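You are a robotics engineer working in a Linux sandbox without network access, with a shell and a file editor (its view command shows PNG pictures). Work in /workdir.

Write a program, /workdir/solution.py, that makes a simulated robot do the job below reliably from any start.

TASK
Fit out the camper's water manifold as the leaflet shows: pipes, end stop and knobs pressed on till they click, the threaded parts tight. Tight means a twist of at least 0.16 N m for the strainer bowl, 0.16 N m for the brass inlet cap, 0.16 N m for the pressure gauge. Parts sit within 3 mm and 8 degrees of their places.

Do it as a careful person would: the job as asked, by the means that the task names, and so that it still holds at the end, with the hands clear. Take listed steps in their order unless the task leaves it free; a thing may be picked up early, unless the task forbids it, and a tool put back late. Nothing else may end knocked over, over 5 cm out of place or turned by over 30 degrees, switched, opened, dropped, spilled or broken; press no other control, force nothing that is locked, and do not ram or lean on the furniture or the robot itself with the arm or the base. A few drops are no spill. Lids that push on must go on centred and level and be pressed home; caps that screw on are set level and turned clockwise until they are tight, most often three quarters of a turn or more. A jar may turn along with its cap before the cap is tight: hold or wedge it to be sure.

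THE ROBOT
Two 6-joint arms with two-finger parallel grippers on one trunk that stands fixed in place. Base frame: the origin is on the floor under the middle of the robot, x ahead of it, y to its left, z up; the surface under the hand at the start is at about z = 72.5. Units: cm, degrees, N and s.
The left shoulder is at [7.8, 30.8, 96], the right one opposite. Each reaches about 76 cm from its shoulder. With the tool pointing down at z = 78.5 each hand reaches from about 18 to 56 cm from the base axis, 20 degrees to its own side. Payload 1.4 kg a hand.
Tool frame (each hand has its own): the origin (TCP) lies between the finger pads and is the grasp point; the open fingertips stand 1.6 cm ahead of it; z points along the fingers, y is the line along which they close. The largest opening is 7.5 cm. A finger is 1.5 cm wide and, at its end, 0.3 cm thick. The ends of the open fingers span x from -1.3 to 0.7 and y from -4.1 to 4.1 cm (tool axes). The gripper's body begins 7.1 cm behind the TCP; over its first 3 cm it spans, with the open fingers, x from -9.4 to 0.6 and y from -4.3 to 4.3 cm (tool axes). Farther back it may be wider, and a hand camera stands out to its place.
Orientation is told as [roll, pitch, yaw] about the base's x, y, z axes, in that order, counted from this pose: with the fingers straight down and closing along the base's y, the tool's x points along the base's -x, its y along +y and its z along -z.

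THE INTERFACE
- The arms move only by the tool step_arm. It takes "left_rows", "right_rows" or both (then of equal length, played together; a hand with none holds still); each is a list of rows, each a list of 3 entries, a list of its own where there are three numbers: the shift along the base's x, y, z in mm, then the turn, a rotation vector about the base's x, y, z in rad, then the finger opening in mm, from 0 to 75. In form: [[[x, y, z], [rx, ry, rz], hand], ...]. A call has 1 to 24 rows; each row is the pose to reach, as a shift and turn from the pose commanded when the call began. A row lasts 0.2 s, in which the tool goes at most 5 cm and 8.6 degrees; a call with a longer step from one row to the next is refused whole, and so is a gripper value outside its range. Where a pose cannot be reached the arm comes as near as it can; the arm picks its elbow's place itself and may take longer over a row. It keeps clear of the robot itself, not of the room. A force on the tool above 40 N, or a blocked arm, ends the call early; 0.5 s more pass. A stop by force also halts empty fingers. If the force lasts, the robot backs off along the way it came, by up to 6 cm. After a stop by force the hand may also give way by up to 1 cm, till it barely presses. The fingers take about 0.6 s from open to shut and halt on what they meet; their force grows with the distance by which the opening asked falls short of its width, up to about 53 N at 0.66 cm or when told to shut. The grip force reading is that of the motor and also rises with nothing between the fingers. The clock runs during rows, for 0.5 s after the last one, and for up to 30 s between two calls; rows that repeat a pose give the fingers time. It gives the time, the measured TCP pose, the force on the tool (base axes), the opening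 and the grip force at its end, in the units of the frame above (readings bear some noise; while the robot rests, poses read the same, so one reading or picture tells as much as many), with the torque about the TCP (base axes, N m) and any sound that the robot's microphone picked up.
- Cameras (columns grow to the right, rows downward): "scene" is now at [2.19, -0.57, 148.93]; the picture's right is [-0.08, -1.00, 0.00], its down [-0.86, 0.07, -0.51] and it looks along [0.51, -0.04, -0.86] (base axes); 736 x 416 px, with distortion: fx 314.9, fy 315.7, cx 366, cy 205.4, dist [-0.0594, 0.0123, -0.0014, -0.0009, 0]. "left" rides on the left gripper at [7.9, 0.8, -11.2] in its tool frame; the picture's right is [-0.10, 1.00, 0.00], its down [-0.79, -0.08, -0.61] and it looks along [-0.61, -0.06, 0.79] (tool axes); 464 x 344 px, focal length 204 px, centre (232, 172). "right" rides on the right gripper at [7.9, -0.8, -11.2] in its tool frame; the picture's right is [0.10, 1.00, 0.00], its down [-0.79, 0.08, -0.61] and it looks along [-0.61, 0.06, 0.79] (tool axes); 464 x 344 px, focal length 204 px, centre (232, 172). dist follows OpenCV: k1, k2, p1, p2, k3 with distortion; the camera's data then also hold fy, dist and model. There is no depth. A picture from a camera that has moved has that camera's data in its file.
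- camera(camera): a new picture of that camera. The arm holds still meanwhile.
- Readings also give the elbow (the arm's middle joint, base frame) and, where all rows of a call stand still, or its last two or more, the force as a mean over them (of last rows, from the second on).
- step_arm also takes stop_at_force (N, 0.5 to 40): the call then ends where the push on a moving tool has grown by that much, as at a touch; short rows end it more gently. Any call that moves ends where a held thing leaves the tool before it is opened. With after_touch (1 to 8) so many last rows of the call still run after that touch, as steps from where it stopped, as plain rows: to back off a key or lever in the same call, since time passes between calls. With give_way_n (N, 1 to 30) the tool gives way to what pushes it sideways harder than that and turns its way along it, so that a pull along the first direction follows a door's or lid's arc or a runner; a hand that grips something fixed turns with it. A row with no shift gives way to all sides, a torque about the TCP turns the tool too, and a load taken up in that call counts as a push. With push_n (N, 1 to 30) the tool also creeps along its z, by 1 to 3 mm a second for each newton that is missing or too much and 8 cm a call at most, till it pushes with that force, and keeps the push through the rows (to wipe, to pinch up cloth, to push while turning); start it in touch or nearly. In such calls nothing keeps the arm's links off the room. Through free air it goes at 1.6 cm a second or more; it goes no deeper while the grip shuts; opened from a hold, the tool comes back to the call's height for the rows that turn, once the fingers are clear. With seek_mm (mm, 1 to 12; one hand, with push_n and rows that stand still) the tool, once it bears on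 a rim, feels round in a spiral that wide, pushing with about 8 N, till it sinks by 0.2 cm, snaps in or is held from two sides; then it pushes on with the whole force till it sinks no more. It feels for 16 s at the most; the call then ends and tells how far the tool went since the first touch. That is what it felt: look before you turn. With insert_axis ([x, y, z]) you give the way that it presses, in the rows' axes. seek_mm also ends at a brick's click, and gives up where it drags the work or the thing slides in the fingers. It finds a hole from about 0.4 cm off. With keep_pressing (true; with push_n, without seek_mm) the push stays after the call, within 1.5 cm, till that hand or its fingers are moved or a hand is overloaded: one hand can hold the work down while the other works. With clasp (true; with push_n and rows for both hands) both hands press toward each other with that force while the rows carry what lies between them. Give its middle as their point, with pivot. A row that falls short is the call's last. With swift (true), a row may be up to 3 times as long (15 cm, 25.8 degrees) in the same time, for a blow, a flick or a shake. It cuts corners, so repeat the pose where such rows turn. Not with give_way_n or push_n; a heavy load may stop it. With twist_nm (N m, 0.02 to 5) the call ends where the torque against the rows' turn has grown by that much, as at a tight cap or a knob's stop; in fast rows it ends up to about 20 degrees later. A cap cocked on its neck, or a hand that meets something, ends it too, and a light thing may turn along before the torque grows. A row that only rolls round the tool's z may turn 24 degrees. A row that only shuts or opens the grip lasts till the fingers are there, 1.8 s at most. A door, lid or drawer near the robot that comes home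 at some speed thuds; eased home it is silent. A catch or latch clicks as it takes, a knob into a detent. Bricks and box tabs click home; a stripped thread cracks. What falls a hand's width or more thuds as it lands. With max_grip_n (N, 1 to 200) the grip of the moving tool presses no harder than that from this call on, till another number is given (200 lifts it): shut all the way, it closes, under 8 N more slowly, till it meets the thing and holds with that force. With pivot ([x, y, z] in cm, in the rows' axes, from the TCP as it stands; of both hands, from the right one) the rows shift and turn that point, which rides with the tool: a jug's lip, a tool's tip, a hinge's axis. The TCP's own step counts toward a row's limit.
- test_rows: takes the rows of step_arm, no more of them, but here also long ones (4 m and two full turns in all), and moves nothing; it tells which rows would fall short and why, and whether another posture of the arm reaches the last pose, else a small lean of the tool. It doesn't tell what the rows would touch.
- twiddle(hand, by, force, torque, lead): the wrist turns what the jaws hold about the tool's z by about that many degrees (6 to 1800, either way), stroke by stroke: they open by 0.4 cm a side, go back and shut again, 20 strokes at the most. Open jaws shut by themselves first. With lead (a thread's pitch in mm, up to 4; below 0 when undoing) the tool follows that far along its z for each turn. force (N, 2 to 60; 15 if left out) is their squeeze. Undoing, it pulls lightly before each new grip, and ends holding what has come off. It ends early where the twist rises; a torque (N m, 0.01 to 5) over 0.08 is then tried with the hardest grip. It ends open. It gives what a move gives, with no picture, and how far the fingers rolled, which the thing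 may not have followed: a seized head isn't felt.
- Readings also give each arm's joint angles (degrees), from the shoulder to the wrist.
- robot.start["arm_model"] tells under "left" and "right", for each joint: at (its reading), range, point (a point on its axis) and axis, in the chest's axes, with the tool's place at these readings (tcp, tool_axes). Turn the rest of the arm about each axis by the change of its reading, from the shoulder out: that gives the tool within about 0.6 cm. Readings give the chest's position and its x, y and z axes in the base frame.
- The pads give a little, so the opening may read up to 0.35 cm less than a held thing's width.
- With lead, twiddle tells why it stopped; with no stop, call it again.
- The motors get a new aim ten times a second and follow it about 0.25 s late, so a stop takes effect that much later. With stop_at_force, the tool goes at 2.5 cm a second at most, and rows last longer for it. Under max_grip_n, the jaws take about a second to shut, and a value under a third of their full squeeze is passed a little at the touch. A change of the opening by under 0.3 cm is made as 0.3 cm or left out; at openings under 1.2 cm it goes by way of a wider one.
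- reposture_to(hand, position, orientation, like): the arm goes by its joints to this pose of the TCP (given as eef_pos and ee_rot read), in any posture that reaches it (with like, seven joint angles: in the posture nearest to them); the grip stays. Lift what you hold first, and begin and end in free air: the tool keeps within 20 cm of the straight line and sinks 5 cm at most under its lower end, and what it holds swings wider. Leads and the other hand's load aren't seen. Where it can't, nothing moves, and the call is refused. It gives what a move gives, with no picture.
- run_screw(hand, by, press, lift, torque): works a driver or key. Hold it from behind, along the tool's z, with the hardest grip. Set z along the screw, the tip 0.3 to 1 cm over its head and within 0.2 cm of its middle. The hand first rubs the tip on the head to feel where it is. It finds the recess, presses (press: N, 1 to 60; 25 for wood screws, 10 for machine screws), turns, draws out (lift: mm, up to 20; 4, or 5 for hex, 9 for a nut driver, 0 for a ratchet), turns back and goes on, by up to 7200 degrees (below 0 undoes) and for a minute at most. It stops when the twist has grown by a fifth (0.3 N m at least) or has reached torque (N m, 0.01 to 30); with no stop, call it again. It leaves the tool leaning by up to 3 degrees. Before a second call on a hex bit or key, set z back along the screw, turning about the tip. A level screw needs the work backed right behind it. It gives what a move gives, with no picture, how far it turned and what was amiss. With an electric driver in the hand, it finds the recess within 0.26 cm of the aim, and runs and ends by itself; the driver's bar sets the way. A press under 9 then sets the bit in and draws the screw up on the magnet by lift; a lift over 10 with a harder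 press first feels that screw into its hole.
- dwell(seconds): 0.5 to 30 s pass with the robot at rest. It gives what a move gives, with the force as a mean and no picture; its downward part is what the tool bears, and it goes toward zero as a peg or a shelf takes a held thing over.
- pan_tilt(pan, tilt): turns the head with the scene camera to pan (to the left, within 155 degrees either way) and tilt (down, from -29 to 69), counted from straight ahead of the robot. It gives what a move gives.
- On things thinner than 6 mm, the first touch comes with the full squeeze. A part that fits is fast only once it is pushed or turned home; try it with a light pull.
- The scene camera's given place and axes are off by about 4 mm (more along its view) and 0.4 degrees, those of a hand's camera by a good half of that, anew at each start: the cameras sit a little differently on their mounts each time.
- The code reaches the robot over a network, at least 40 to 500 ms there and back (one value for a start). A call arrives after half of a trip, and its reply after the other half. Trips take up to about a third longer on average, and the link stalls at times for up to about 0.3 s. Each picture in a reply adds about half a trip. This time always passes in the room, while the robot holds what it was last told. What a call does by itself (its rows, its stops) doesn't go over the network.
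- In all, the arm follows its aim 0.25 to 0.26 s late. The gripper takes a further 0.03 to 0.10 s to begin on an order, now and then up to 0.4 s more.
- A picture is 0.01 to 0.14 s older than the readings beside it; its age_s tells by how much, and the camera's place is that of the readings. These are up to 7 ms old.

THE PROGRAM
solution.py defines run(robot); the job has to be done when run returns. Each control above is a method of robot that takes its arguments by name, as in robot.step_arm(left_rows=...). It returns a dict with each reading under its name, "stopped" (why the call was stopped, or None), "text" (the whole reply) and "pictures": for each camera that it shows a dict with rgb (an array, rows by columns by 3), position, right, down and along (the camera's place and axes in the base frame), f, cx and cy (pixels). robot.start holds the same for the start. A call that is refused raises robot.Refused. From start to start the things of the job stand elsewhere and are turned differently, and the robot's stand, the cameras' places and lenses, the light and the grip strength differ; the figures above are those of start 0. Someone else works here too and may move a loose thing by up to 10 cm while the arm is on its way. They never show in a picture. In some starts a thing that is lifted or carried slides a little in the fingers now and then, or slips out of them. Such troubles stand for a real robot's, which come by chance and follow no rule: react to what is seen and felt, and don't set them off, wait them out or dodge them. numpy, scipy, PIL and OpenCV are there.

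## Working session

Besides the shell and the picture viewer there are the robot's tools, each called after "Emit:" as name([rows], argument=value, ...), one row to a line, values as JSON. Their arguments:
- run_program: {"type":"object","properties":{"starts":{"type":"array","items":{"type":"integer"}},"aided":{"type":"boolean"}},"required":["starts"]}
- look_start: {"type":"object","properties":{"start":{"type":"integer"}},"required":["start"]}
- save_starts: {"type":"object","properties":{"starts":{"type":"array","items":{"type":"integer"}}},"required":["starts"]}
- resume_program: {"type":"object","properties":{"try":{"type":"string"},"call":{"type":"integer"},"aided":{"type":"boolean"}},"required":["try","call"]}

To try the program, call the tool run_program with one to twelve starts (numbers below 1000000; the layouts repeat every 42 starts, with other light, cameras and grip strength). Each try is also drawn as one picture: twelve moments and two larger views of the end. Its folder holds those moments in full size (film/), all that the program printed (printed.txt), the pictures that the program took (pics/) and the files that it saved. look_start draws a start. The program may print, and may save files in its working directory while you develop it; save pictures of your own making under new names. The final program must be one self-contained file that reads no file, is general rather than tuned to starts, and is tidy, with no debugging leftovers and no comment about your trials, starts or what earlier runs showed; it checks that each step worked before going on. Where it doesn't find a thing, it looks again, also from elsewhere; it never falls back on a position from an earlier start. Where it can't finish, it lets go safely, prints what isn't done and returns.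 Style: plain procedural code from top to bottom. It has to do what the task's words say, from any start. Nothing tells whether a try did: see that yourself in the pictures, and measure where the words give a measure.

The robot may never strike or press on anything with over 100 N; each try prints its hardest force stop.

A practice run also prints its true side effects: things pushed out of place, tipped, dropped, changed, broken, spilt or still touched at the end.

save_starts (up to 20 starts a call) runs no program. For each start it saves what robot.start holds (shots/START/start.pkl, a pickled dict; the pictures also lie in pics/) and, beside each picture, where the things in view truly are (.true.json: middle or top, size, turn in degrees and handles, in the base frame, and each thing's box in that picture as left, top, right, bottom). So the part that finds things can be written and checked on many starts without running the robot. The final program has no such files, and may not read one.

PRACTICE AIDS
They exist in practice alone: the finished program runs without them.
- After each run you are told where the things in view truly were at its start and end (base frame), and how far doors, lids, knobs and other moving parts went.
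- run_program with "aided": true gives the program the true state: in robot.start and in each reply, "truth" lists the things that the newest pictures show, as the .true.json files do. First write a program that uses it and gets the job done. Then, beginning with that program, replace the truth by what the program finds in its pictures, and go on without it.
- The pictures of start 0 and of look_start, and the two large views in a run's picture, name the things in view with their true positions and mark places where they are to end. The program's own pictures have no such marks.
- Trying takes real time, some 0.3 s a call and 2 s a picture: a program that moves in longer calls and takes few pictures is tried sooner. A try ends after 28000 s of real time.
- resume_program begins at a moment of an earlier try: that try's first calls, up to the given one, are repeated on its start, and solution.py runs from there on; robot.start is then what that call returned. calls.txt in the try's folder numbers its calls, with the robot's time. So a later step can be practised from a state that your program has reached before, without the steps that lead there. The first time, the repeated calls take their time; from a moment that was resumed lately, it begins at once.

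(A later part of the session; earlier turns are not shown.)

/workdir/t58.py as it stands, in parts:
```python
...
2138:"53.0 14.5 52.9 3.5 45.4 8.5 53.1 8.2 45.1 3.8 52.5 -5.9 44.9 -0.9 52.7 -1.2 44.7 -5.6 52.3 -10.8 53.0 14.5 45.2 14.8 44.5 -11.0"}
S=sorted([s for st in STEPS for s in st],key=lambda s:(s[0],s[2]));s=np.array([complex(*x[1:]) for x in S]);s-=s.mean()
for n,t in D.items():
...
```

View /workdir/tmp/a.png

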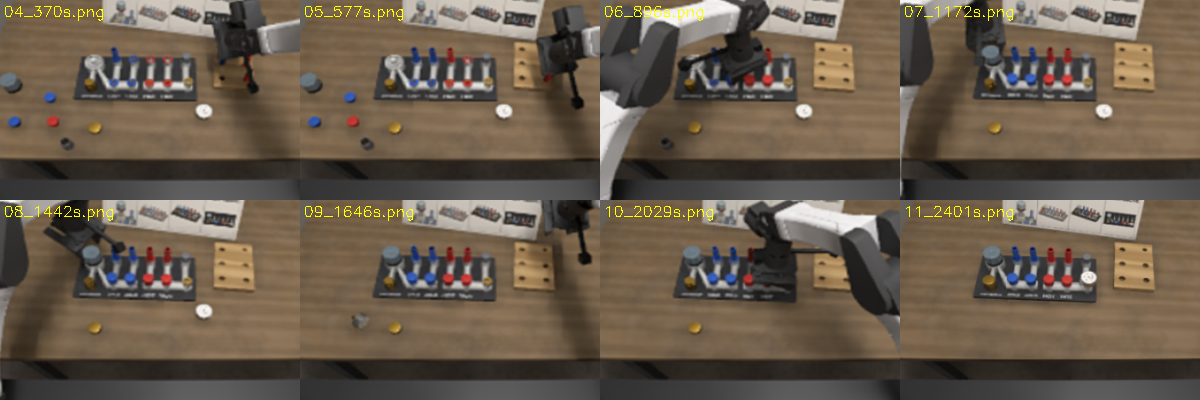

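Emit:
run_program(starts=[4200,4202,4203,4204,4206,4207,4211,4212,4215,4218,4224,4229], aided=false)

```text
start 4200: the program ran to its end; ended at 2168 s after 744 calls; force stops 0; side effects: none; picture: runs/042_start4200/film.png
truly, at the start (base frame, cm): strainer screen middle [57.3, 30.2, 74.3], turned -94.0 degrees; blue pipe middle [41.6, -29.5, 76.3], turned -91.0 degrees; blue valve knob middle [42.0, 17.3, 73.6], turned 163.0 degrees; blue pipe middle [47.0, -29.5, 76.3], turned -91.0 degrees; blue valve knob middle [43.2, 26.9, 73.6], turned -168.0 degrees; red pipe middle [41.5, -36.1, 76.3], turned -91.0 degrees; red valve knob middle [35.1, 10.2, 73.6], turned 39.0 degrees; red pipe middle [46.9, -36.1, 76.3], turned -91.0 degrees; red valve knob middle [48.9, 23.5, 73.6], turned -159.0 degrees; end stop middle [62.0, -34.5, 73.5], turned 26.0 degrees; strainer bowl middle [56.9, 16.8, 74.7], turned -18.0 degrees; brass inlet cap middle [33.6, -6.8, 73.2], turned -131.0 degrees; pressure gauge middle [34.3, -27.0, 74.2], turned 2.0 degrees; pump head middle [37.5, -70.0, 75.0], turned -90.0 degrees; manifold panel middle [49.3, -7.0, 75.4], turned -90.0 degrees; furred valve plate middle [49.5, -71.0, 73.1], turned -90.0 degrees
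truly, at the end (base frame, cm): strainer screen middle [52.9, 4.4, 78.5], turned -122.0 degrees; blue pipe middle [53.1, -6.5, 79.4], turned -71.0 degrees; blue valve knob middle [45.3, -6.3, 78.4], turned 126.0 degrees; blue pipe middle [53.2, -1.8, 79.4], turned -71.0 degrees; blue valve knob middle [45.4, -1.6, 78.4], turned 141.0 degrees; red pipe middle [52.9, -15.9, 79.4], turned -67.0 degrees; red valve knob middle [45.1, -15.7, 78.4], turned 5.0 degrees; red pipe middle [53.0, -11.2, 79.4], turned -60.0 degrees; red valve knob middle [45.2, -11.0, 78.4], turned 160.0 degrees; end stop middle [52.8, -20.8, 78.0], turned 116.0 degrees; strainer bowl middle [53.0, 4.5, 78.9], turned -22.0 degrees; brass inlet cap middle [45.2, 4.7, 77.5], turned -91.0 degrees; pressure gauge middle [45.0, -21.1, 79.2], turned 42.0 degrees; pump head middle [37.5, -70.0, 75.0], turned -90.0 degrees

start 4202: the program ran to its end; ended at 1996 s after 728 calls; force stops 0; side effects: none; picture: runs/042_start4202/film.png
truly, at the start (base frame, cm): strainer screen middle [57.7, 30.6, 74.3], turned 101.0 degrees; blue pipe middle [44.0, -21.8, 76.3], turned -100.0 degrees; blue pipe middle [49.3, -22.7, 76.3], turned -100.0 degrees; blue valve knob middle [41.2, 35.0, 73.6], turned -44.0 degrees; red pipe middle [42.8, -28.3, 76.3], turned -100.0 degrees; red valve knob middle [35.6, 26.6, 73.6], turned -166.0 degrees; red pipe middle [48.1, -29.2, 76.3], turned -100.0 degrees; red valve knob middle [51.5, 35.8, 73.6], turned -78.0 degrees; end stop middle [64.0, -26.6, 73.5], turned 1.0 degrees; brass inlet cap middle [42.7, -11.4, 73.2], turned 27.0 degrees; pressure gauge middle [69.6, -9.3, 74.2], turned -115.0 degrees; pump head middle [42.5, -60.0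, 75.0], turned -90.0 degrees; manifold panel middle [54.4, 3.0, 75.4], turned -90.0 degrees; parts board middle [48.7, -26.0, 73.5], turned -100.0 degrees; furred valve plate middle [54.5, -61.0, 73.1], turned -90.0 degrees
truly, at the end (base frame, cm): strainer screen middle [57.2, 13.6, 78.5], turned 88.0 degrees; blue pipe middle [56.7, 7.4, 79.4], turned -78.0 degrees; blue valve knob middle [48.3, 4.0, 78.4], turned -147.0 degrees; blue pipe middle [56.0, 2.8, 79.4], turned -87.0 degrees; blue valve knob middle [49.0, 8.6, 78.4], turned -110.0 degrees; red pipe middle [55.2, -1.9, 79.4], turned -82.0 degrees; red valve knob middle [47.5, -0.6, 78.4], turned 140.0 degrees; red pipe middle [54.5, -6.5, 79.4], turned -82.0 degrees; red valve knob middle [46.8, -5.3, 78.4], turned -131.0 degrees; end stop middle [53.7, -11.4, 78.0], turned -111.0 degrees; strainer bowl middle [57.3, 13.7, 78.9], turned 138.0 degrees; brass inlet cap middle [49.6, 14.9, 77.5], turned 68.0 degrees; pressure gauge middle [45.9, -10.6, 79.2], turned -106.0 degrees; pump head middle [42.5, -60.0, 75.0], turned -90.0 degrees

start 4203: the program ran to its end; ended at 2235 s after 745 calls; force stops 0; side effects: none; picture: runs/042_start4203/film.png
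truly, at the start (base frame, cm): strainer screen middle [64.1, 24.2, 74.3], turned -42.0 degrees; blue pipe middle [40.8, -23.6, 76.3], turned -75.0 degrees; blue valve knob middle [36.4, 25.6, 73.6], turned -80.0 degrees; blue pipe middle [46.0, -22.2, 76.3], turned -75.0 degrees; blue valve knob middle [30.9, 30.1, 73.6], turned -90.0 degrees; red pipe middle [42.6, -30.0, 76.3], turned -75.0 degrees; red valve knob middle [57.6, 29.4, 73.6], turned -117.0 degrees; red pipe middle [47.8, -28.6, 76.3], turned -75.0 degrees; red valve knob middle [47.2, 30.4, 73.6], turned -80.0 degrees; end stop middle [61.3, 9.3, 73.5], turned -92.0 degrees; strainer bowl middle [34.9, 16.9, 74.7], turned 144.0 degrees; brass inlet cap middle [35.0, 0.6, 73.2], turned 101.0 degrees; pressure gauge middle [36.7, -28.2, 74.1], turned 29.0 degrees; manifold panel middle [49.3, 3.0, 75.4], turned -90.0 degrees; parts board middle [46.9, -25.4, 73.5], turned -75.0 degrees
truly, at the end (base frame, cm): strainer screen middle [53.7, 14.6, 78.5], turned -53.0 degrees; blue pipe middle [54.2, 8.4, 79.4], turned -51.0 degrees; blue valve knob middle [46.4, 3.6, 78.4], turned -122.0 degrees; blue pipe middle [54.2, 3.7, 79.4], turned -51.0 degrees; blue valve knob middle [46.4, 8.3, 78.4], turned -143.0 degrees; red pipe middle [54.2, -5.7, 79.4], turned -48.0 degrees; red valve knob middle [46.4, -1.1, 78.4], turned -168.0 degrees; red pipe middle [54.2, -1.0, 79.4], turned -50.0 degrees; red valve knob middle [46.4, -5.8, 78.4], turned -138.0 degrees; end stop middle [54.3, -10.6, 78.0], turned 153.0 degrees; strainer bowl middle [53.7, 14.7, 78.9], turned 174.0 degrees; brass inlet cap middle [45.9, 14.6, 77.5], turned 167.0 degrees; pressure gauge middle [46.5, -11.2, 79.2], turned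 119.0 degrees; pump head middle [37.5, -60.0, 75.0], turned -90.0 degrees; furred valve plate middle [49.5, -61.0, 73.1], turned -90.0 degrees

start 4204: the program ran to its end; ended at 2163 s after 750 calls; force stops 0; side effects: none; picture: runs/042_start4204/film.png
truly, at the start (base frame, cm): strainer screen middle [37.7, 22.9, 74.3], turned -116.0 degrees; blue pipe middle [41.3, -23.1, 76.3], turned -96.0 degrees; blue valve knob middle [54.4, 27.5, 73.6], turned -70.0 degrees; blue pipe middle [46.7, -23.7, 76.3], turned -96.0 degrees; blue valve knob middle [55.9, 42.0, 73.6], turned 85.0 degrees; red pipe middle [40.6, -29.7, 76.3], turned -96.0 degrees; red valve knob middle [42.9, 9.2, 73.6], turned -10.0 degrees; red pipe middle [46.0, -30.3, 76.3], turned -96.0 degrees; red valve knob middle [43.2, 40.9, 73.6], turned -62.0 degrees; end stop middle [68.7, -3.6, 73.5], turned 67.0 degrees; strainer bowl middle [36.6, 13.3, 74.7], turned -88.0 degrees; brass inlet cap middle [33.3, 6.6, 73.2], turned -160.0 degrees; pressure gauge middle [39.3, 0.4, 74.2], turned -152.0 degrees; manifold panel middle [54.4, 3.0, 75.4], turned -90.0 degrees; parts board middle [46.3, -27.0, 73.5], turned -96.0 degrees
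truly, at the end (base frame, cm): strainer screen middle [57.4, 13.6, 78.5], turned -132.0 degrees; blue pipe middle [57.0, 7.4, 79.4], turned -68.0 degrees; blue valve knob middle [48.6, 3.8, 78.4], turned -124.0 degrees; blue pipe middle [56.4, 2.7, 79.4], turned -80.0 degrees; blue valve knob middle [49.3, 8.4, 78.4], turned 11.0 degrees; red pipe middle [55.7, -2.0, 79.4], turned -75.0 degrees; red valve knob middle [47.3, -5.5, 78.4], turned -36.0 degrees; red pipe middle [55.1, -6.6, 79.4], turned -80.0 degrees; red valve knob middle [48.0, -0.9, 78.4], turned -137.0 degrees; end stop middle [54.4, -11.5, 78.0], turned 130.0 degrees; strainer bowl middle [57.5, 13.6, 78.9], turned -72.0 degrees; brass inlet cap middle [49.8, 14.7, 77.5], turned -114.0 degrees; pressure gauge middle [46.6, -10.9, 79.2], turned -156.0 degrees; pump head middle [42.5, -60.0, 75.0], turned -90.0 degrees

start 4206: the program ran to its end; ended at 2445 s after 831 calls; force stops 0; side effects: none; picture: runs/042_start4206/film.png
truly, at the start (base frame, cm): strainer screen middle [46.7, 13.0, 74.3], turned 38.0 degrees; blue pipe middle [51.6, -12.3, 76.3], turned -79.0 degrees; blue valve knob middle [47.8, 35.3, 73.6], turned -73.0 degrees; blue pipe middle [56.9, -11.3, 76.3], turned -79.0 degrees; blue valve knob middle [50.0, 52.0, 73.6], turned -66.0 degrees; red pipe middle [52.8, -18.8, 76.3], turned -79.0 degrees; red valve knob middle [44.6, 22.0, 73.6], turned 135.0 degrees; red pipe middle [58.1, -17.8, 76.3], turned -79.0 degrees; red valve knob middle [44.8, 41.8, 73.6], turned -96.0 degrees; end stop middle [51.6, -27.7, 73.5], turned -66.0 degrees; strainer bowl middle [40.2, 29.6, 74.7], turned 30.0 degrees; brass inlet cap middle [45.9, 3.5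, 73.2], turned 49.0 degrees; pressure gauge middle [38.9, -11.6, 74.2], turned -156.0 degrees; parts board middle [57.5, -14.5, 73.5], turned -79.0 degrees; manifold panel middle [59.4, 13.0, 75.4], turned -90.0 degrees
truly, at the end (base frame, cm): strainer screen middle [61.6, 24.3, 78.5], turned 58.0 degrees; blue pipe middle [61.9, 18.0, 79.4], turned -45.0 degrees; blue valve knob middle [54.1, 18.1, 78.4], turned -127.0 degrees; blue pipe middle [61.8, 13.3, 79.4], turned -57.0 degrees; blue valve knob middle [54.0, 13.4, 78.4], turned -138.0 degrees; red pipe middle [61.7, 8.6, 79.4], turned -52.0 degrees; red valve knob middle [53.9, 8.7, 78.4], turned 103.0 degrees; red pipe middle [61.7, 3.9, 79.4], turned -67.0 degrees; red valve knob middle [53.9, 4.0, 78.4], turned -143.0 degrees; end stop middle [61.6, -1.0, 78.0], turned -169.0 degrees; strainer bowl middle [61.6, 24.3, 78.9], turned 35.0 degrees; brass inlet cap middle [53.8, 24.4, 77.5], turned 79.0 degrees; pressure gauge middle [53.8, -1.4, 79.2], turned -145.0 degrees; pump head middle [47.5, -50.0, 75.0], turned -90.0 degrees

start 4207: the program ran to its end; ended at 2381 s after 768 calls; force stops 0; side effects: none; picture: runs/042_start4207/film.png
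truly, at the start (base frame, cm): strainer screen middle [35.3, 10.9, 74.3], turned 65.0 degrees; blue pipe middle [41.0, -25.8, 76.3], turned -80.0 degrees; blue valve knob middle [49.8, 31.2, 73.6], turned -47.0 degrees; blue pipe middle [46.3, -24.9, 76.3], turned -80.0 degrees; blue valve knob middle [60.5, 35.2, 73.6], turned 23.0 degrees; red pipe middle [42.1, -32.3, 76.3], turned -80.0 degrees; red valve knob middle [31.2, 16.6, 73.6], turned 67.0 degrees; red pipe middle [47.4, -31.4, 76.3], turned -80.0 degrees; red valve knob middle [33.4, 37.7, 73.6], turned -150.0 degrees; end stop middle [69.3, -20.6, 73.5], turned 114.0 degrees; strainer bowl middle [63.1, 16.8, 74.7], turned 75.0 degrees; brass inlet cap middle [34.5, 3.1, 73.2], turned 101.0 degrees; pressure gauge middle [32.3, -8.3, 74.2], turned -69.0 degrees; parts board middle [46.8, -28.1, 73.5], turned -80.0 degrees; manifold panel middle [49.4, 3.0, 75.4], turned -90.0 degrees
truly, at the end (base frame, cm): strainer screen middle [53.4, 14.6, 78.5], turned 79.0 degrees; blue pipe middle [53.7, 8.4, 79.4], turned -47.0 degrees; blue valve knob middle [45.8, 3.8, 78.4], turned -100.0 degrees; blue pipe middle [53.6, 3.7, 79.4], turned -53.0 degrees; blue valve knob middle [45.9, 8.5, 78.4], turned -31.0 degrees; red pipe middle [53.4, -5.7, 79.4], turned -48.0 degrees; red valve knob middle [45.6, -5.6, 78.4], turned 41.0 degrees; red pipe middle [53.5, -1.0, 79.4], turned -49.0 degrees; red valve knob middle [45.7, -0.9, 78.4], turned 137.0 degrees; end stop middle [53.3, -10.6, 78.0], turned 150.0 degrees; strainer bowl middle [53.4, 14.7, 78.9], turned 79.0 degrees; brass inlet cap middle [45.6, 14.8, 77.5], turned 167.0 degrees; pressure gauge middle [45.5, -11.0, 79.2], turned 4.0 degrees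; pump head middle [37.5, -60.0, 75.0], turned -90.0 degrees; furred valve plate middle [49.5, -61.0, 73.1], turned -90.0 degrees
Looking things over again, since the gauge is not where it was seen.

start 4211: the program ran to its end; ended at 2615 s after 861 calls; force stops 0; side effects: none; picture: runs/042_start4211/film.png
truly, at the start (base frame, cm): strainer screen middle [35.5, 0.6, 74.3], turned -22.0 degrees; blue pipe middle [42.5, -19.3, 76.3], turned -63.0 degrees; blue valve knob middle [36.1, 33.5, 73.6], turned -35.0 degrees; blue pipe middle [47.3, -16.9, 76.3], turned -63.0 degrees; blue valve knob middle [47.5, 46.7, 73.6], turned -57.0 degrees; red pipe middle [45.4, -25.2, 76.3], turned -63.0 degrees; red valve knob middle [40.5, 21.4, 73.6], turned -155.0 degrees; red pipe middle [50.3, -22.7, 76.3], turned -63.0 degrees; red valve knob middle [56.2, 31.7, 73.6], turned 105.0 degrees; end stop middle [65.6, 0.7, 73.5], turned 122.0 degrees; strainer bowl middle [66.3, 45.0, 74.7], turned -136.0 degrees; brass inlet cap middle [33.5, -24.4, 73.2], turned 135.0 degrees; pressure gauge middle [65.3, -24.1, 74.2], turned 92.0 degrees; parts board middle [48.8, -19.8, 73.5], turned -63.0 degrees; manifold panel middle [54.4, 8.0, 75.4], turned -90.0 degrees; pump head middle [42.5, -55.0, 75.0], turned -90.0 degrees
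truly, at the end (base frame, cm): strainer screen middle [57.1, 19.2, 78.5], turned 15.0 degrees; blue pipe middle [57.3, 13.0, 79.4], turned -27.0 degrees; blue valve knob middle [49.6, 13.2, 78.4], turned -94.0 degrees; blue pipe middle [57.2, 8.3, 79.4], turned -37.0 degrees; blue valve knob middle [49.4, 8.5, 78.4], turned -136.0 degrees; red pipe middle [57.0, -1.1, 79.4], turned -37.0 degrees; red valve knob middle [49.3, 3.8, 78.4], turned 166.0 degrees; red pipe middle [57.1, 3.6, 79.4], turned -38.0 degrees; red valve knob middle [49.2, -0.9, 78.4], turned 68.0 degrees; end stop middle [56.8, -6.0, 78.0], turned 20.0 degrees; strainer bowl middle [57.1, 19.3, 78.9], turned -129.0 degrees; brass inlet cap middle [49.3, 19.5, 77.5], turned -162.0 degrees; pressure gauge middle [49.0, -6.3, 79.2], turned 133.0 degrees; pump head middle [42.5, -55.0, 75.0], turned -90.0 degrees
Looking things over again, since the fingers did not get hold of the end stop.
Looking things over again, since the left arm was stopped: stopped in row 8 (left hand): the held thing left the tool; the commanded pose is now the measured one.

start 4212: the program ran to its end; ended at 2364 s after 763 calls; force stops 0; side effects: none; picture: runs/042_start4212/film.png
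truly, at the start (base frame, cm): strainer screen middle [37.2, 5.9, 74.3], turned 179.0 degrees; blue pipe middle [50.6, -14.3, 76.3], turned -96.0 degrees; blue valve knob middle [33.1, 21.1, 73.6], turned 135.0 degrees; blue pipe middle [56.0, -14.8, 76.3], turned -96.0 degrees; blue valve knob middle [34.7, 43.3, 73.6], turned 77.0 degrees; red pipe middle [49.9, -20.9, 76.3], turned -96.0 degrees; red valve knob middle [37.9, 27.9, 73.6], turned -124.0 degrees; red pipe middle [55.3, -21.4, 76.3], turned -96.0 degrees; red valve knob middle [56.0, 37.3, 73.6], turned 151.0 degrees; end stop middle [70.2, -17.4, 73.5], turned -97.0 degrees; strainer bowl middle [58.3, 45.0, 74.7], turned 29.0 degrees; brass inlet cap middle [31.6, -9.9, 73.2], turned 133.0 degrees; pressure gauge middle [44.6, -21.8, 74.2], turned 156.0 degrees; manifold panel middle [49.4, 8.0, 75.4], turned -90.0 degrees; parts board middle [55.6, -18.1, 73.5], turned -96.0 degrees
truly, at the end (base frame, cm): strainer screen middle [53.1, 19.6, 78.5], turned 131.0 degrees; blue pipe middle [53.5, 13.3, 79.4], turned -70.0 degrees; blue valve knob middle [45.6, 8.7, 78.4], turned 106.0 degrees; blue pipe middle [53.4, 8.6, 79.4], turned -74.0 degrees; blue valve knob middle [45.7, 13.4, 78.4], turned -11.0 degrees; red pipe middle [53.2, -0.8, 79.4], turned -72.0 degrees; red valve knob middle [45.5, 4.0, 78.4], turned 154.0 degrees; red pipe middle [53.3, 3.9, 79.4], turned -68.0 degrees; red valve knob middle [45.4, -0.7, 78.4], turned 104.0 degrees; end stop middle [53.2, -5.7, 78.0], turned -118.0 degrees; strainer bowl middle [53.2, 19.6, 78.9], turned 15.0 degrees; brass inlet cap middle [45.4, 19.8, 77.5], turned -173.0 degrees; pressure gauge middle [45.3, -6.1, 79.2], turned -153.0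 degrees; pump head middle [37.5, -55.0, 75.0], turned -90.0 degrees; furred valve plate middle [49.5, -56.0, 73.1], turned -90.0 degrees; pump motor middle [48.5, -72.0, 78.8], turned -90.0 degrees
Looking things over again, since the red knob is not where it was seen.

start 4215: the program ran to its end; ended at 2347 s after 742 calls; force stops 0; side effects: none; picture: runs/042_start4215/film.png
truly, at the start (base frame, cm): strainer screen middle [51.9, 35.4, 74.3], turned -178.0 degrees; blue pipe middle [50.4, -21.4, 76.3], turned -88.0 degrees; blue pipe middle [55.8, -21.2, 76.3], turned -88.0 degrees; blue valve knob middle [43.6, 34.9, 73.6], turned -21.0 degrees; red pipe middle [50.7, -28.0, 76.3], turned -88.0 degrees; red pipe middle [56.1, -27.8, 76.3], turned -88.0 degrees; red valve knob middle [33.0, 38.8, 73.6], turned -147.0 degrees; end stop middle [61.9, 7.8, 73.6], turned 114.0 degrees; strainer bowl middle [62.5, 22.6, 74.7], turned -22.0 degrees; brass inlet cap middle [60.8, -35.3, 73.2], turned 136.0 degrees; pressure gauge middle [31.2, -30.2, 74.2], turned 128.0 degrees; pump head middle [37.5, -60.0, 75.0], turned -90.0 degrees; manifold panel middle [49.4, 3.0, 75.4], turned -90.0 degrees; furred valve plate middle [49.5, -61.0, 73.1], turned -90.0 degrees; parts board middle [55.9, -24.5, 73.5], turned -88.0 degrees; torn diaphragm middle [59.0, -61.0, 73.0], turned -90.0 degrees
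truly, at the end (base frame, cm): strainer screen middle [53.7, 14.7, 78.5], turned 158.0 degrees; blue pipe middle [54.0, 3.6, 79.4], turned -67.0 degrees; blue valve knob middle [46.3, 8.4, 78.4], turned -132.0 degrees; blue pipe middle [54.1, 8.3, 79.4], turned -65.0 degrees; blue valve knob middle [46.2, 3.7, 78.4], turned -82.0 degrees; red pipe middle [53.9, -5.8, 79.4], turned -72.0 degrees; red valve knob middle [46.1, -5.7, 78.4], turned 75.0 degrees; red pipe middle [54.0, -1.1, 79.4], turned -67.0 degrees; red valve knob middle [46.2, -1.0, 78.4], turned 144.0 degrees; end stop middle [53.9, -10.7, 78.0], turned 118.0 degrees; strainer bowl middle [53.7, 14.6, 78.9], turned -37.0 degrees; brass inlet cap middle [45.9, 14.7, 77.5], turned -155.0 degrees; pressure gauge middle [46.1, -11.1, 79.2], turned 169.0 degrees; pump head middle [37.5, -60.0, 75.0], turned -90.0 degrees; furred valve plate middle [49.5, -61.0, 73.1], turned -90.0 degrees

start 4218: the program ran to its end; ended at 2463 s after 766 calls; force stops 0; side effects: none; picture: runs/042_start4218/film.png
truly, at the start (base frame, cm): strainer screen middle [47.7, 34.2, 74.3], turned -114.0 degrees; blue pipe middle [48.8, -9.4, 76.3], turned -82.0 degrees; blue valve knob middle [42.4, 34.1, 73.6], turned -67.0 degrees; blue pipe middle [54.1, -8.7, 76.3], turned -82.0 degrees; blue valve knob middle [56.9, 43.1, 73.6], turned -148.0 degrees; red pipe middle [49.7, -16.0, 76.3], turned -82.0 degrees; red valve knob middle [35.2, 36.9, 73.6], turned -83.0 degrees; red pipe middle [55.0, -15.3, 76.3], turned -82.0 degrees; red valve knob middle [43.3, 39.9, 73.6], turned 178.0 degrees; end stop middle [74.9, -22.6, 73.5], turned -28.0 degrees; strainer bowl middle [55.4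, 49.9, 74.7], turned 177.0 degrees; brass inlet cap middle [40.8, 10.7, 73.2], turned -136.0 degrees; pressure gauge middle [38.2, -18.4, 74.2], turned -19.0 degrees; pump head middle [42.5, -50.0, 75.0], turned -90.0 degrees; furred valve plate middle [54.5, -51.0, 73.1], turned -90.0 degrees; pump motor middle [53.5, -67.0, 78.8], turned -90.0 degrees
truly, at the end (base frame, cm): strainer screen middle [57.9, 24.6, 78.5], turned -119.0 degrees; blue pipe middle [58.1, 18.4, 79.4], turned -52.0 degrees; blue valve knob middle [50.2, 13.9, 78.4], turned -125.0 degrees; blue pipe middle [58.0, 13.7, 79.4], turned -64.0 degrees; blue valve knob middle [50.3, 18.6, 78.4], turned 150.0 degrees; red pipe middle [57.8, 9.0, 79.4], turned -57.0 degrees; red valve knob middle [50.0, 9.2, 78.4], turned -147.0 degrees; red pipe middle [57.7, 4.3, 79.4], turned -69.0 degrees; red valve knob middle [49.9, 4.5, 78.4], turned 134.0 degrees; end stop middle [57.5, -0.6, 78.0], turned 73.0 degrees; strainer bowl middle [57.9, 24.7, 78.9], turned 160.0 degrees; brass inlet cap middle [50.1, 24.9, 77.5], turned -69.0 degrees; pressure gauge middle [49.7, -0.9, 79.2], turned 2.0 degrees; pump head middle [42.5, -50.0, 75.0], turned -90.0 degrees

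start 4224: the program ran to its end; ended at 2330 s after 770 calls; force stops 0; side effects: none; picture: runs/042_start4224/film.png
truly, at the start (base frame, cm): strainer screen middle [62.9, 27.0, 74.3], turned -74.0 degrees; blue pipe middle [41.6, -28.1, 76.3], turned -112.0 degrees; blue valve knob middle [43.3, 19.3, 73.6], turned 76.0 degrees; blue pipe middle [46.6, -30.1, 76.3], turned -112.0 degrees; blue valve knob middle [51.7, 23.0, 73.6], turned -101.0 degrees; red pipe middle [39.2, -34.2, 76.3], turned -112.0 degrees; red valve knob middle [37.8, 26.0, 73.6], turned -34.0 degrees; red pipe middle [44.2, -36.2, 76.3], turned -112.0 degrees; red valve knob middle [48.7, 34.1, 73.6], turned 29.0 degrees; end stop middle [66.6, -4.6, 73.5], turned -102.0 degrees; strainer bowl middle [39.9, 4.1, 74.7], turned -59.0 degrees; brass inlet cap middle [36.0, -16.3, 73.2], turned -41.0 degrees; pressure gauge middle [66.9, -20.1, 74.2], turned -38.0 degrees; manifold panel middle [54.3, -2.0, 75.4], turned -90.0 degrees; parts board middle [45.4, -33.2, 73.5], turned -112.0 degrees
truly, at the end (base frame, cm): strainer screen middle [57.3, 9.8, 78.5], turned -88.0 degrees; blue pipe middle [58.0, -1.2, 79.4], turned -81.0 degrees; blue valve knob middle [50.1, 3.3, 78.4], turned 44.0 degrees; blue pipe middle [57.9, 3.5, 79.4], turned -73.0 degrees; blue valve knob middle [50.2, -1.4, 78.4], turned -139.0 degrees; red pipe middle [58.3, -10.6, 79.4], turned -81.0 degrees; red valve knob middle [50.3, -6.1, 78.4], turned -67.0 degrees; red pipe middle [58.1, -5.9, 79.4], turned -82.0 degrees; red valve knob middle [50.5, -10.8, 78.4], turned -15.0 degrees; end stop middle [58.4, -15.5, 78.0], turned 116.0 degrees; strainer bowl middle [57.3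, 9.8, 78.9], turned -31.0 degrees; brass inlet cap middle [49.5, 9.6, 77.5], turned -1.0 degrees; pressure gauge middle [50.6, -16.2, 79.2], turned -5.0 degrees; pump head middle [42.5, -65.0, 75.0], turned -90.0 degrees; parts board middle [45.3, -33.1, 73.5], turned -112.0 degrees

start 4229: the program ran to its end; ended at 2357 s after 748 calls; force stops 0; side effects: none; picture: runs/042_start4229/film.png
truly, at the start (base frame, cm): strainer screen middle [37.0, 17.6, 74.3], turned 143.0 degrees; blue pipe middle [53.3, -14.5, 76.3], turned -85.0 degrees; blue valve knob middle [37.5, 38.2, 73.6], turned -147.0 degrees; blue pipe middle [58.6, -14.0, 76.3], turned -85.0 degrees; blue valve knob middle [36.2, 48.9, 73.6], turned 149.0 degrees; red pipe middle [53.8, -21.0, 76.3], turned -85.0 degrees; red pipe middle [59.2, -20.6, 76.3], turned -85.0 degrees; red valve knob middle [47.4, 39.7, 73.6], turned -22.0 degrees; end stop middle [61.4, -3.4, 73.5], turned 11.0 degrees; strainer bowl middle [36.2, 27.2, 74.7], turned 52.0 degrees; brass inlet cap middle [38.8, -15.7, 73.2], turned -18.0 degrees; pressure gauge middle [36.3, 10.5, 74.2], turned -176.0 degrees; pump head middle [37.5, -50.0, 75.0], turned -90.0 degrees; furred valve plate middle [49.5, -51.0, 73.1], turned -90.0 degrees; manifold panel middle [49.3, 13.0, 75.4], turned -90.0 degrees; pump motor middle [48.5, -67.0, 78.8], turned -90.0 degrees
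truly, at the end (base frame, cm): strainer screen middle [52.5, 24.8, 78.5], turned 152.0 degrees; blue pipe middle [52.9, 18.6, 79.4], turned -56.0 degrees; blue valve knob middle [45.1, 13.9, 78.4], turned 140.0 degrees; blue pipe middle [52.9, 13.9, 79.4], turned -59.0 degrees; blue valve knob middle [45.1, 18.6, 78.4], turned 59.0 degrees; red pipe middle [52.9, 9.2, 79.4], turned -56.0 degrees; red valve knob middle [45.1, 9.2, 78.4], turned 91.0 degrees; red pipe middle [53.0, 4.5, 79.4], turned -63.0 degrees; red valve knob middle [45.2, 4.5, 78.4], turned -62.0 degrees; end stop middle [53.0, -0.4, 78.0], turned -91.0 degrees; strainer bowl middle [52.5, 24.9, 78.9], turned 65.0 degrees; brass inlet cap middle [44.7, 24.9, 77.5], turned 45.0 degrees; pressure gauge middle [45.2, -0.9, 79.2], turned -175.0 degrees; pump head middle [37.5, -50.0, 75.0], turned -90.0 degrees; pump motor middle [48.5, -67.0, 78.8], turned -90.0 degrees; furred valve plate middle [49.5, -51.0, 73.1], turned -90.0 degrees
Looking things over again, since the red knob is not where it was seen.
```

```bash
cd /workdir && export OMP_NUM_THREADS=1 && python - <<'E'
import re
s=open('t58.py').read()
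D='''D={4200:"52.9 4.4 53.1 -6.5 45.3 -6.3 53.2 -1.8 45.4 -1.6 52.9 -15.9 45.1 -15.7 53.0 -11.2 45.2 -11.0 52.8 -20.8 53.0 4.5 45.2 4.7 45.0 -21.1",
4202:"57.2 13.6 56.7 7.4 48.3 4.0 56.0 2.8 49.0 8.6 55.2 -1.9 47.5 -0.6 54.5 -6.5 46.8 -5.3 53.7 -11.4 57.3 13.7 49.6 14.9 45.9 -10.6",
4203:"53.7 14.6 54.2 8.4 46.4 3.6 54.2 3.7 46.4 8.3 54.2 -5.7 46.4 -1.1 54.2 -1.0 46.4 -5.8 54.3 -10.6 53.7 14.7 45.9 14.6 46.5 -11.2",
4204:"57.4 13.6 57.0 7.4 48.6 3.8 56.4 2.7 49.3 8.4 55.7 -2.0 47.3 -5.5 55.1 -6.6 48.0 -0.9 54.4 -11.5 57.5 13.6 49.8 14.7 46.6 -10.9",
4206:"61.6 24.3 61.9 18.0 54.1 18.1 61.8 13.3 54.0 13.4 61.7 8.6 53.9 8.7 61.7 3.9 53.9 4.0 61.6 -1.0 61.6 24.3 53.8 24.4 53.8 -1.4",
4207:"53.4 14.6 53.7 8.4 45.8 3.8 53.6 3.7 45.9 8.5 53.4 -5.7 45.6 -5.6 53.5 -1.0 45.7 -0.9 53.3 -10.6 53.4 14.7 45.6 14.8 45.5 -11.0",
4211:"57.1 19.2 57.3 13.0 49.6 13.2 57.2 8.3 49.4 8.5 57.0 -1.1 49.3 3.8 57.1 3.6 49.2 -0.9 56.8 -6.0 57.1 19.3 49.3 19.5 49.0 -6.3",
4212:"53.1 19.6 53.5 13.3 45.6 8.7 53.4 8.6 45.7 13.4 53.2 -0.8 45.5 4.0 53.3 3.9 45.4 -0.7 53.2 -5.7 53.2 19.6 45.4 19.8 45.3 -6.1",
4215:"53.7 14.7 54.0 3.6 46.3 8.4 54.1 8.3 46.2 3.7 53.9 -5.8 46.1 -5.7 54.0 -1.1 46.2 -1.0 53.9 -10.7 53.7 14.6 45.9 14.7 46.1 -11.1",
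4218:"57.9 24.6 58.1 18.4 50.2 13.9 58.0 13.7 50.3 18.6 57.8 9.0 50.0 9.2 57.7 4.3 49.9 4.5 57.5 -0.6 57.9 24.7 50.1 24.9 49.7 -0.9",
4224:"57.3 9.8 58.0 -1.2 50.1 3.3 57.9 3.5 50.2 -1.4 58.3 -10.6 50.3 -6.1 58.1 -5.9 50.5 -10.8 58.4 -15.5 57.3 9.8 49.5 9.6 50.6 -16.2",
4229:"52.5 24.8 52.9 18.6 45.1 13.9 52.9 13.9 45.1 18.6 52.9 9.2 45.1 9.2 53.0 4.5 45.2 4.5 53.0 -0.4 52.5 24.9 44.7 24.9 45.2 -0.9"}
'''
exec(s[:s.index('D={')]+D+s[s.index('S=sorted'):s.index('M=[]')])
import cv2
rows=[]
for st in (4207,4211,4212,4229):
    fs=sorted(glob.glob(f'runs/042_start{st}/pics/*.png'));num=lambda f:int(f.split('/')[-1][:3]);sc=[f for f in fs if 'scene' in f]
    for f2 in [f for f in sc if num(f)>20]:
        h=[f for f in fs if 'scene' not in f and num(f)<num(f2)][-2:]
        ims=[cv2.imread(f)[60:340,130:610] for f in (sc[1],f2)]+[cv2.imread(f) for f in h]
        r=np.hstack([cv2.resize(i,(int(i.shape[1]*200/i.shape[0]),200),interpolation=cv2.INTER_AREA) for i in ims]);cv2.putText(r,f'{st}:{num(f2)}',(3,16),0,.6,(0,255,255),2);rows.append(r)
cv2.imwrite('tmp/a.png',np.vstack(rows))
E
cmp solution.py runs/042_start4229/solution.py && cmp solution.py runs/041_start40/solution.py && echo same file; grep -n "  # \|^# " solution.py | grep -v -- "-----" | cut -c1-130
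```

```text
4200 worst offset mm 1.2 panel turn -1.3 | 4202 worst offset mm 1.3 panel turn -9.1 | 4203 worst offset mm 0.7 panel turn 0.4 | 4204 worst offset mm 0.9 panel turn -7.9 | 4206 worst offset mm 0.5 panel turn -0.9 | 4207 worst offset mm 0.7 panel turn -1.1 | 4211 worst offset mm 0.9 panel turn -1.5 | 4212 worst offset mm 0.8 panel turn -1.0 | 4215 worst offset mm 0.8 panel turn -0.5 | 4218 worst offset mm 0.8 panel turn -1.7 | 4224 worst offset mm 0.4 panel turn 1.6 | 4229 worst offset mm 1.0 panel turn 0.2 | 
same file
22:PITCH = 0.18  # of the threads, about
23:TWIST = 0.25  # N m at which a stroke on a thread ends
24:PROBE = 5 * DEG  # the turn that tries a thread; the wrist yields by one degree to 0.17 N m
25:DRAG = 6.0  # how far a part is drawn at a time where no grip gets at it
26:REGRIP = 6  # what setting a part down costs in the choice of grips
27:AWKWARD = 19  # the cost from which a grip is unsure
32:# Two colours in one: of the faces that look up, and of the others.
38:# shape: a stack of drums (from, to, radius, bore, colour), counted from the foot, the end that goes on first
39:# tilts: the degrees from upright at which the part can rest; grip: how far from its foot it is held
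40:# rim, sunk, home: the foot's height where it meets its seat, where it has surely entered, and at the end
62:# The leaflet's steps: each part with its seat's x and y from the middle of the panel.
72:HOLE = 1.4  # how deep the pipes stand in the parts board
75:# The arm, and the hand in its tool axes; the finger is the one on the +y side, shut.
88:# The table top as a map with two cells to the cm.
376:# A part's pose, the share of its outline that matches, by what length that outweighs the rest, and its pixels.
570:        if part["state"] == "held" and KINDS[part["kind"]].joint == "click":  # shaded plastic is of one tone
573:            drums[1, 11:14] = WOOD  # seen from above, its steel side mirrors the table
```

View /workdir/tmp/a.png

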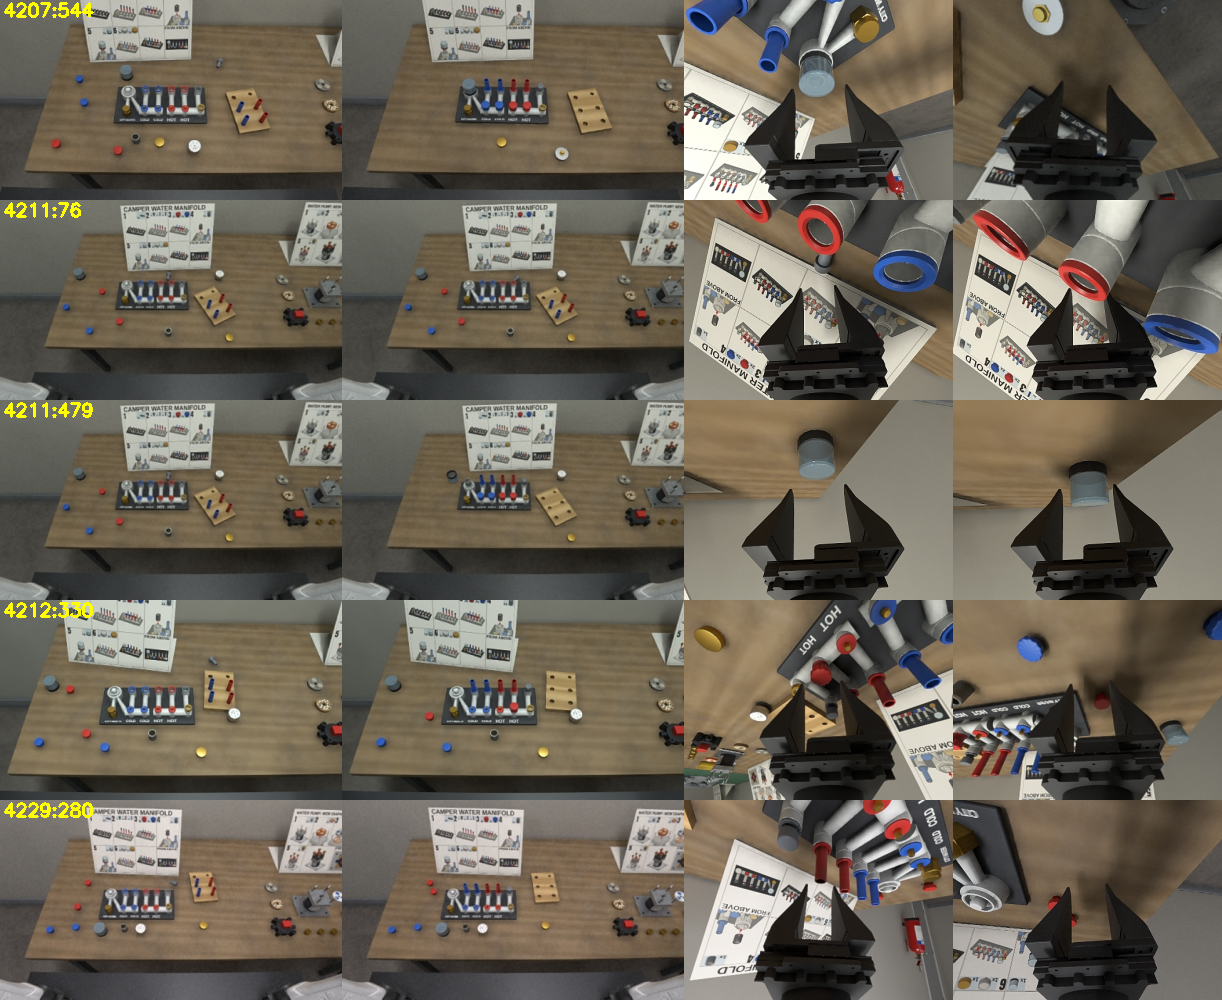

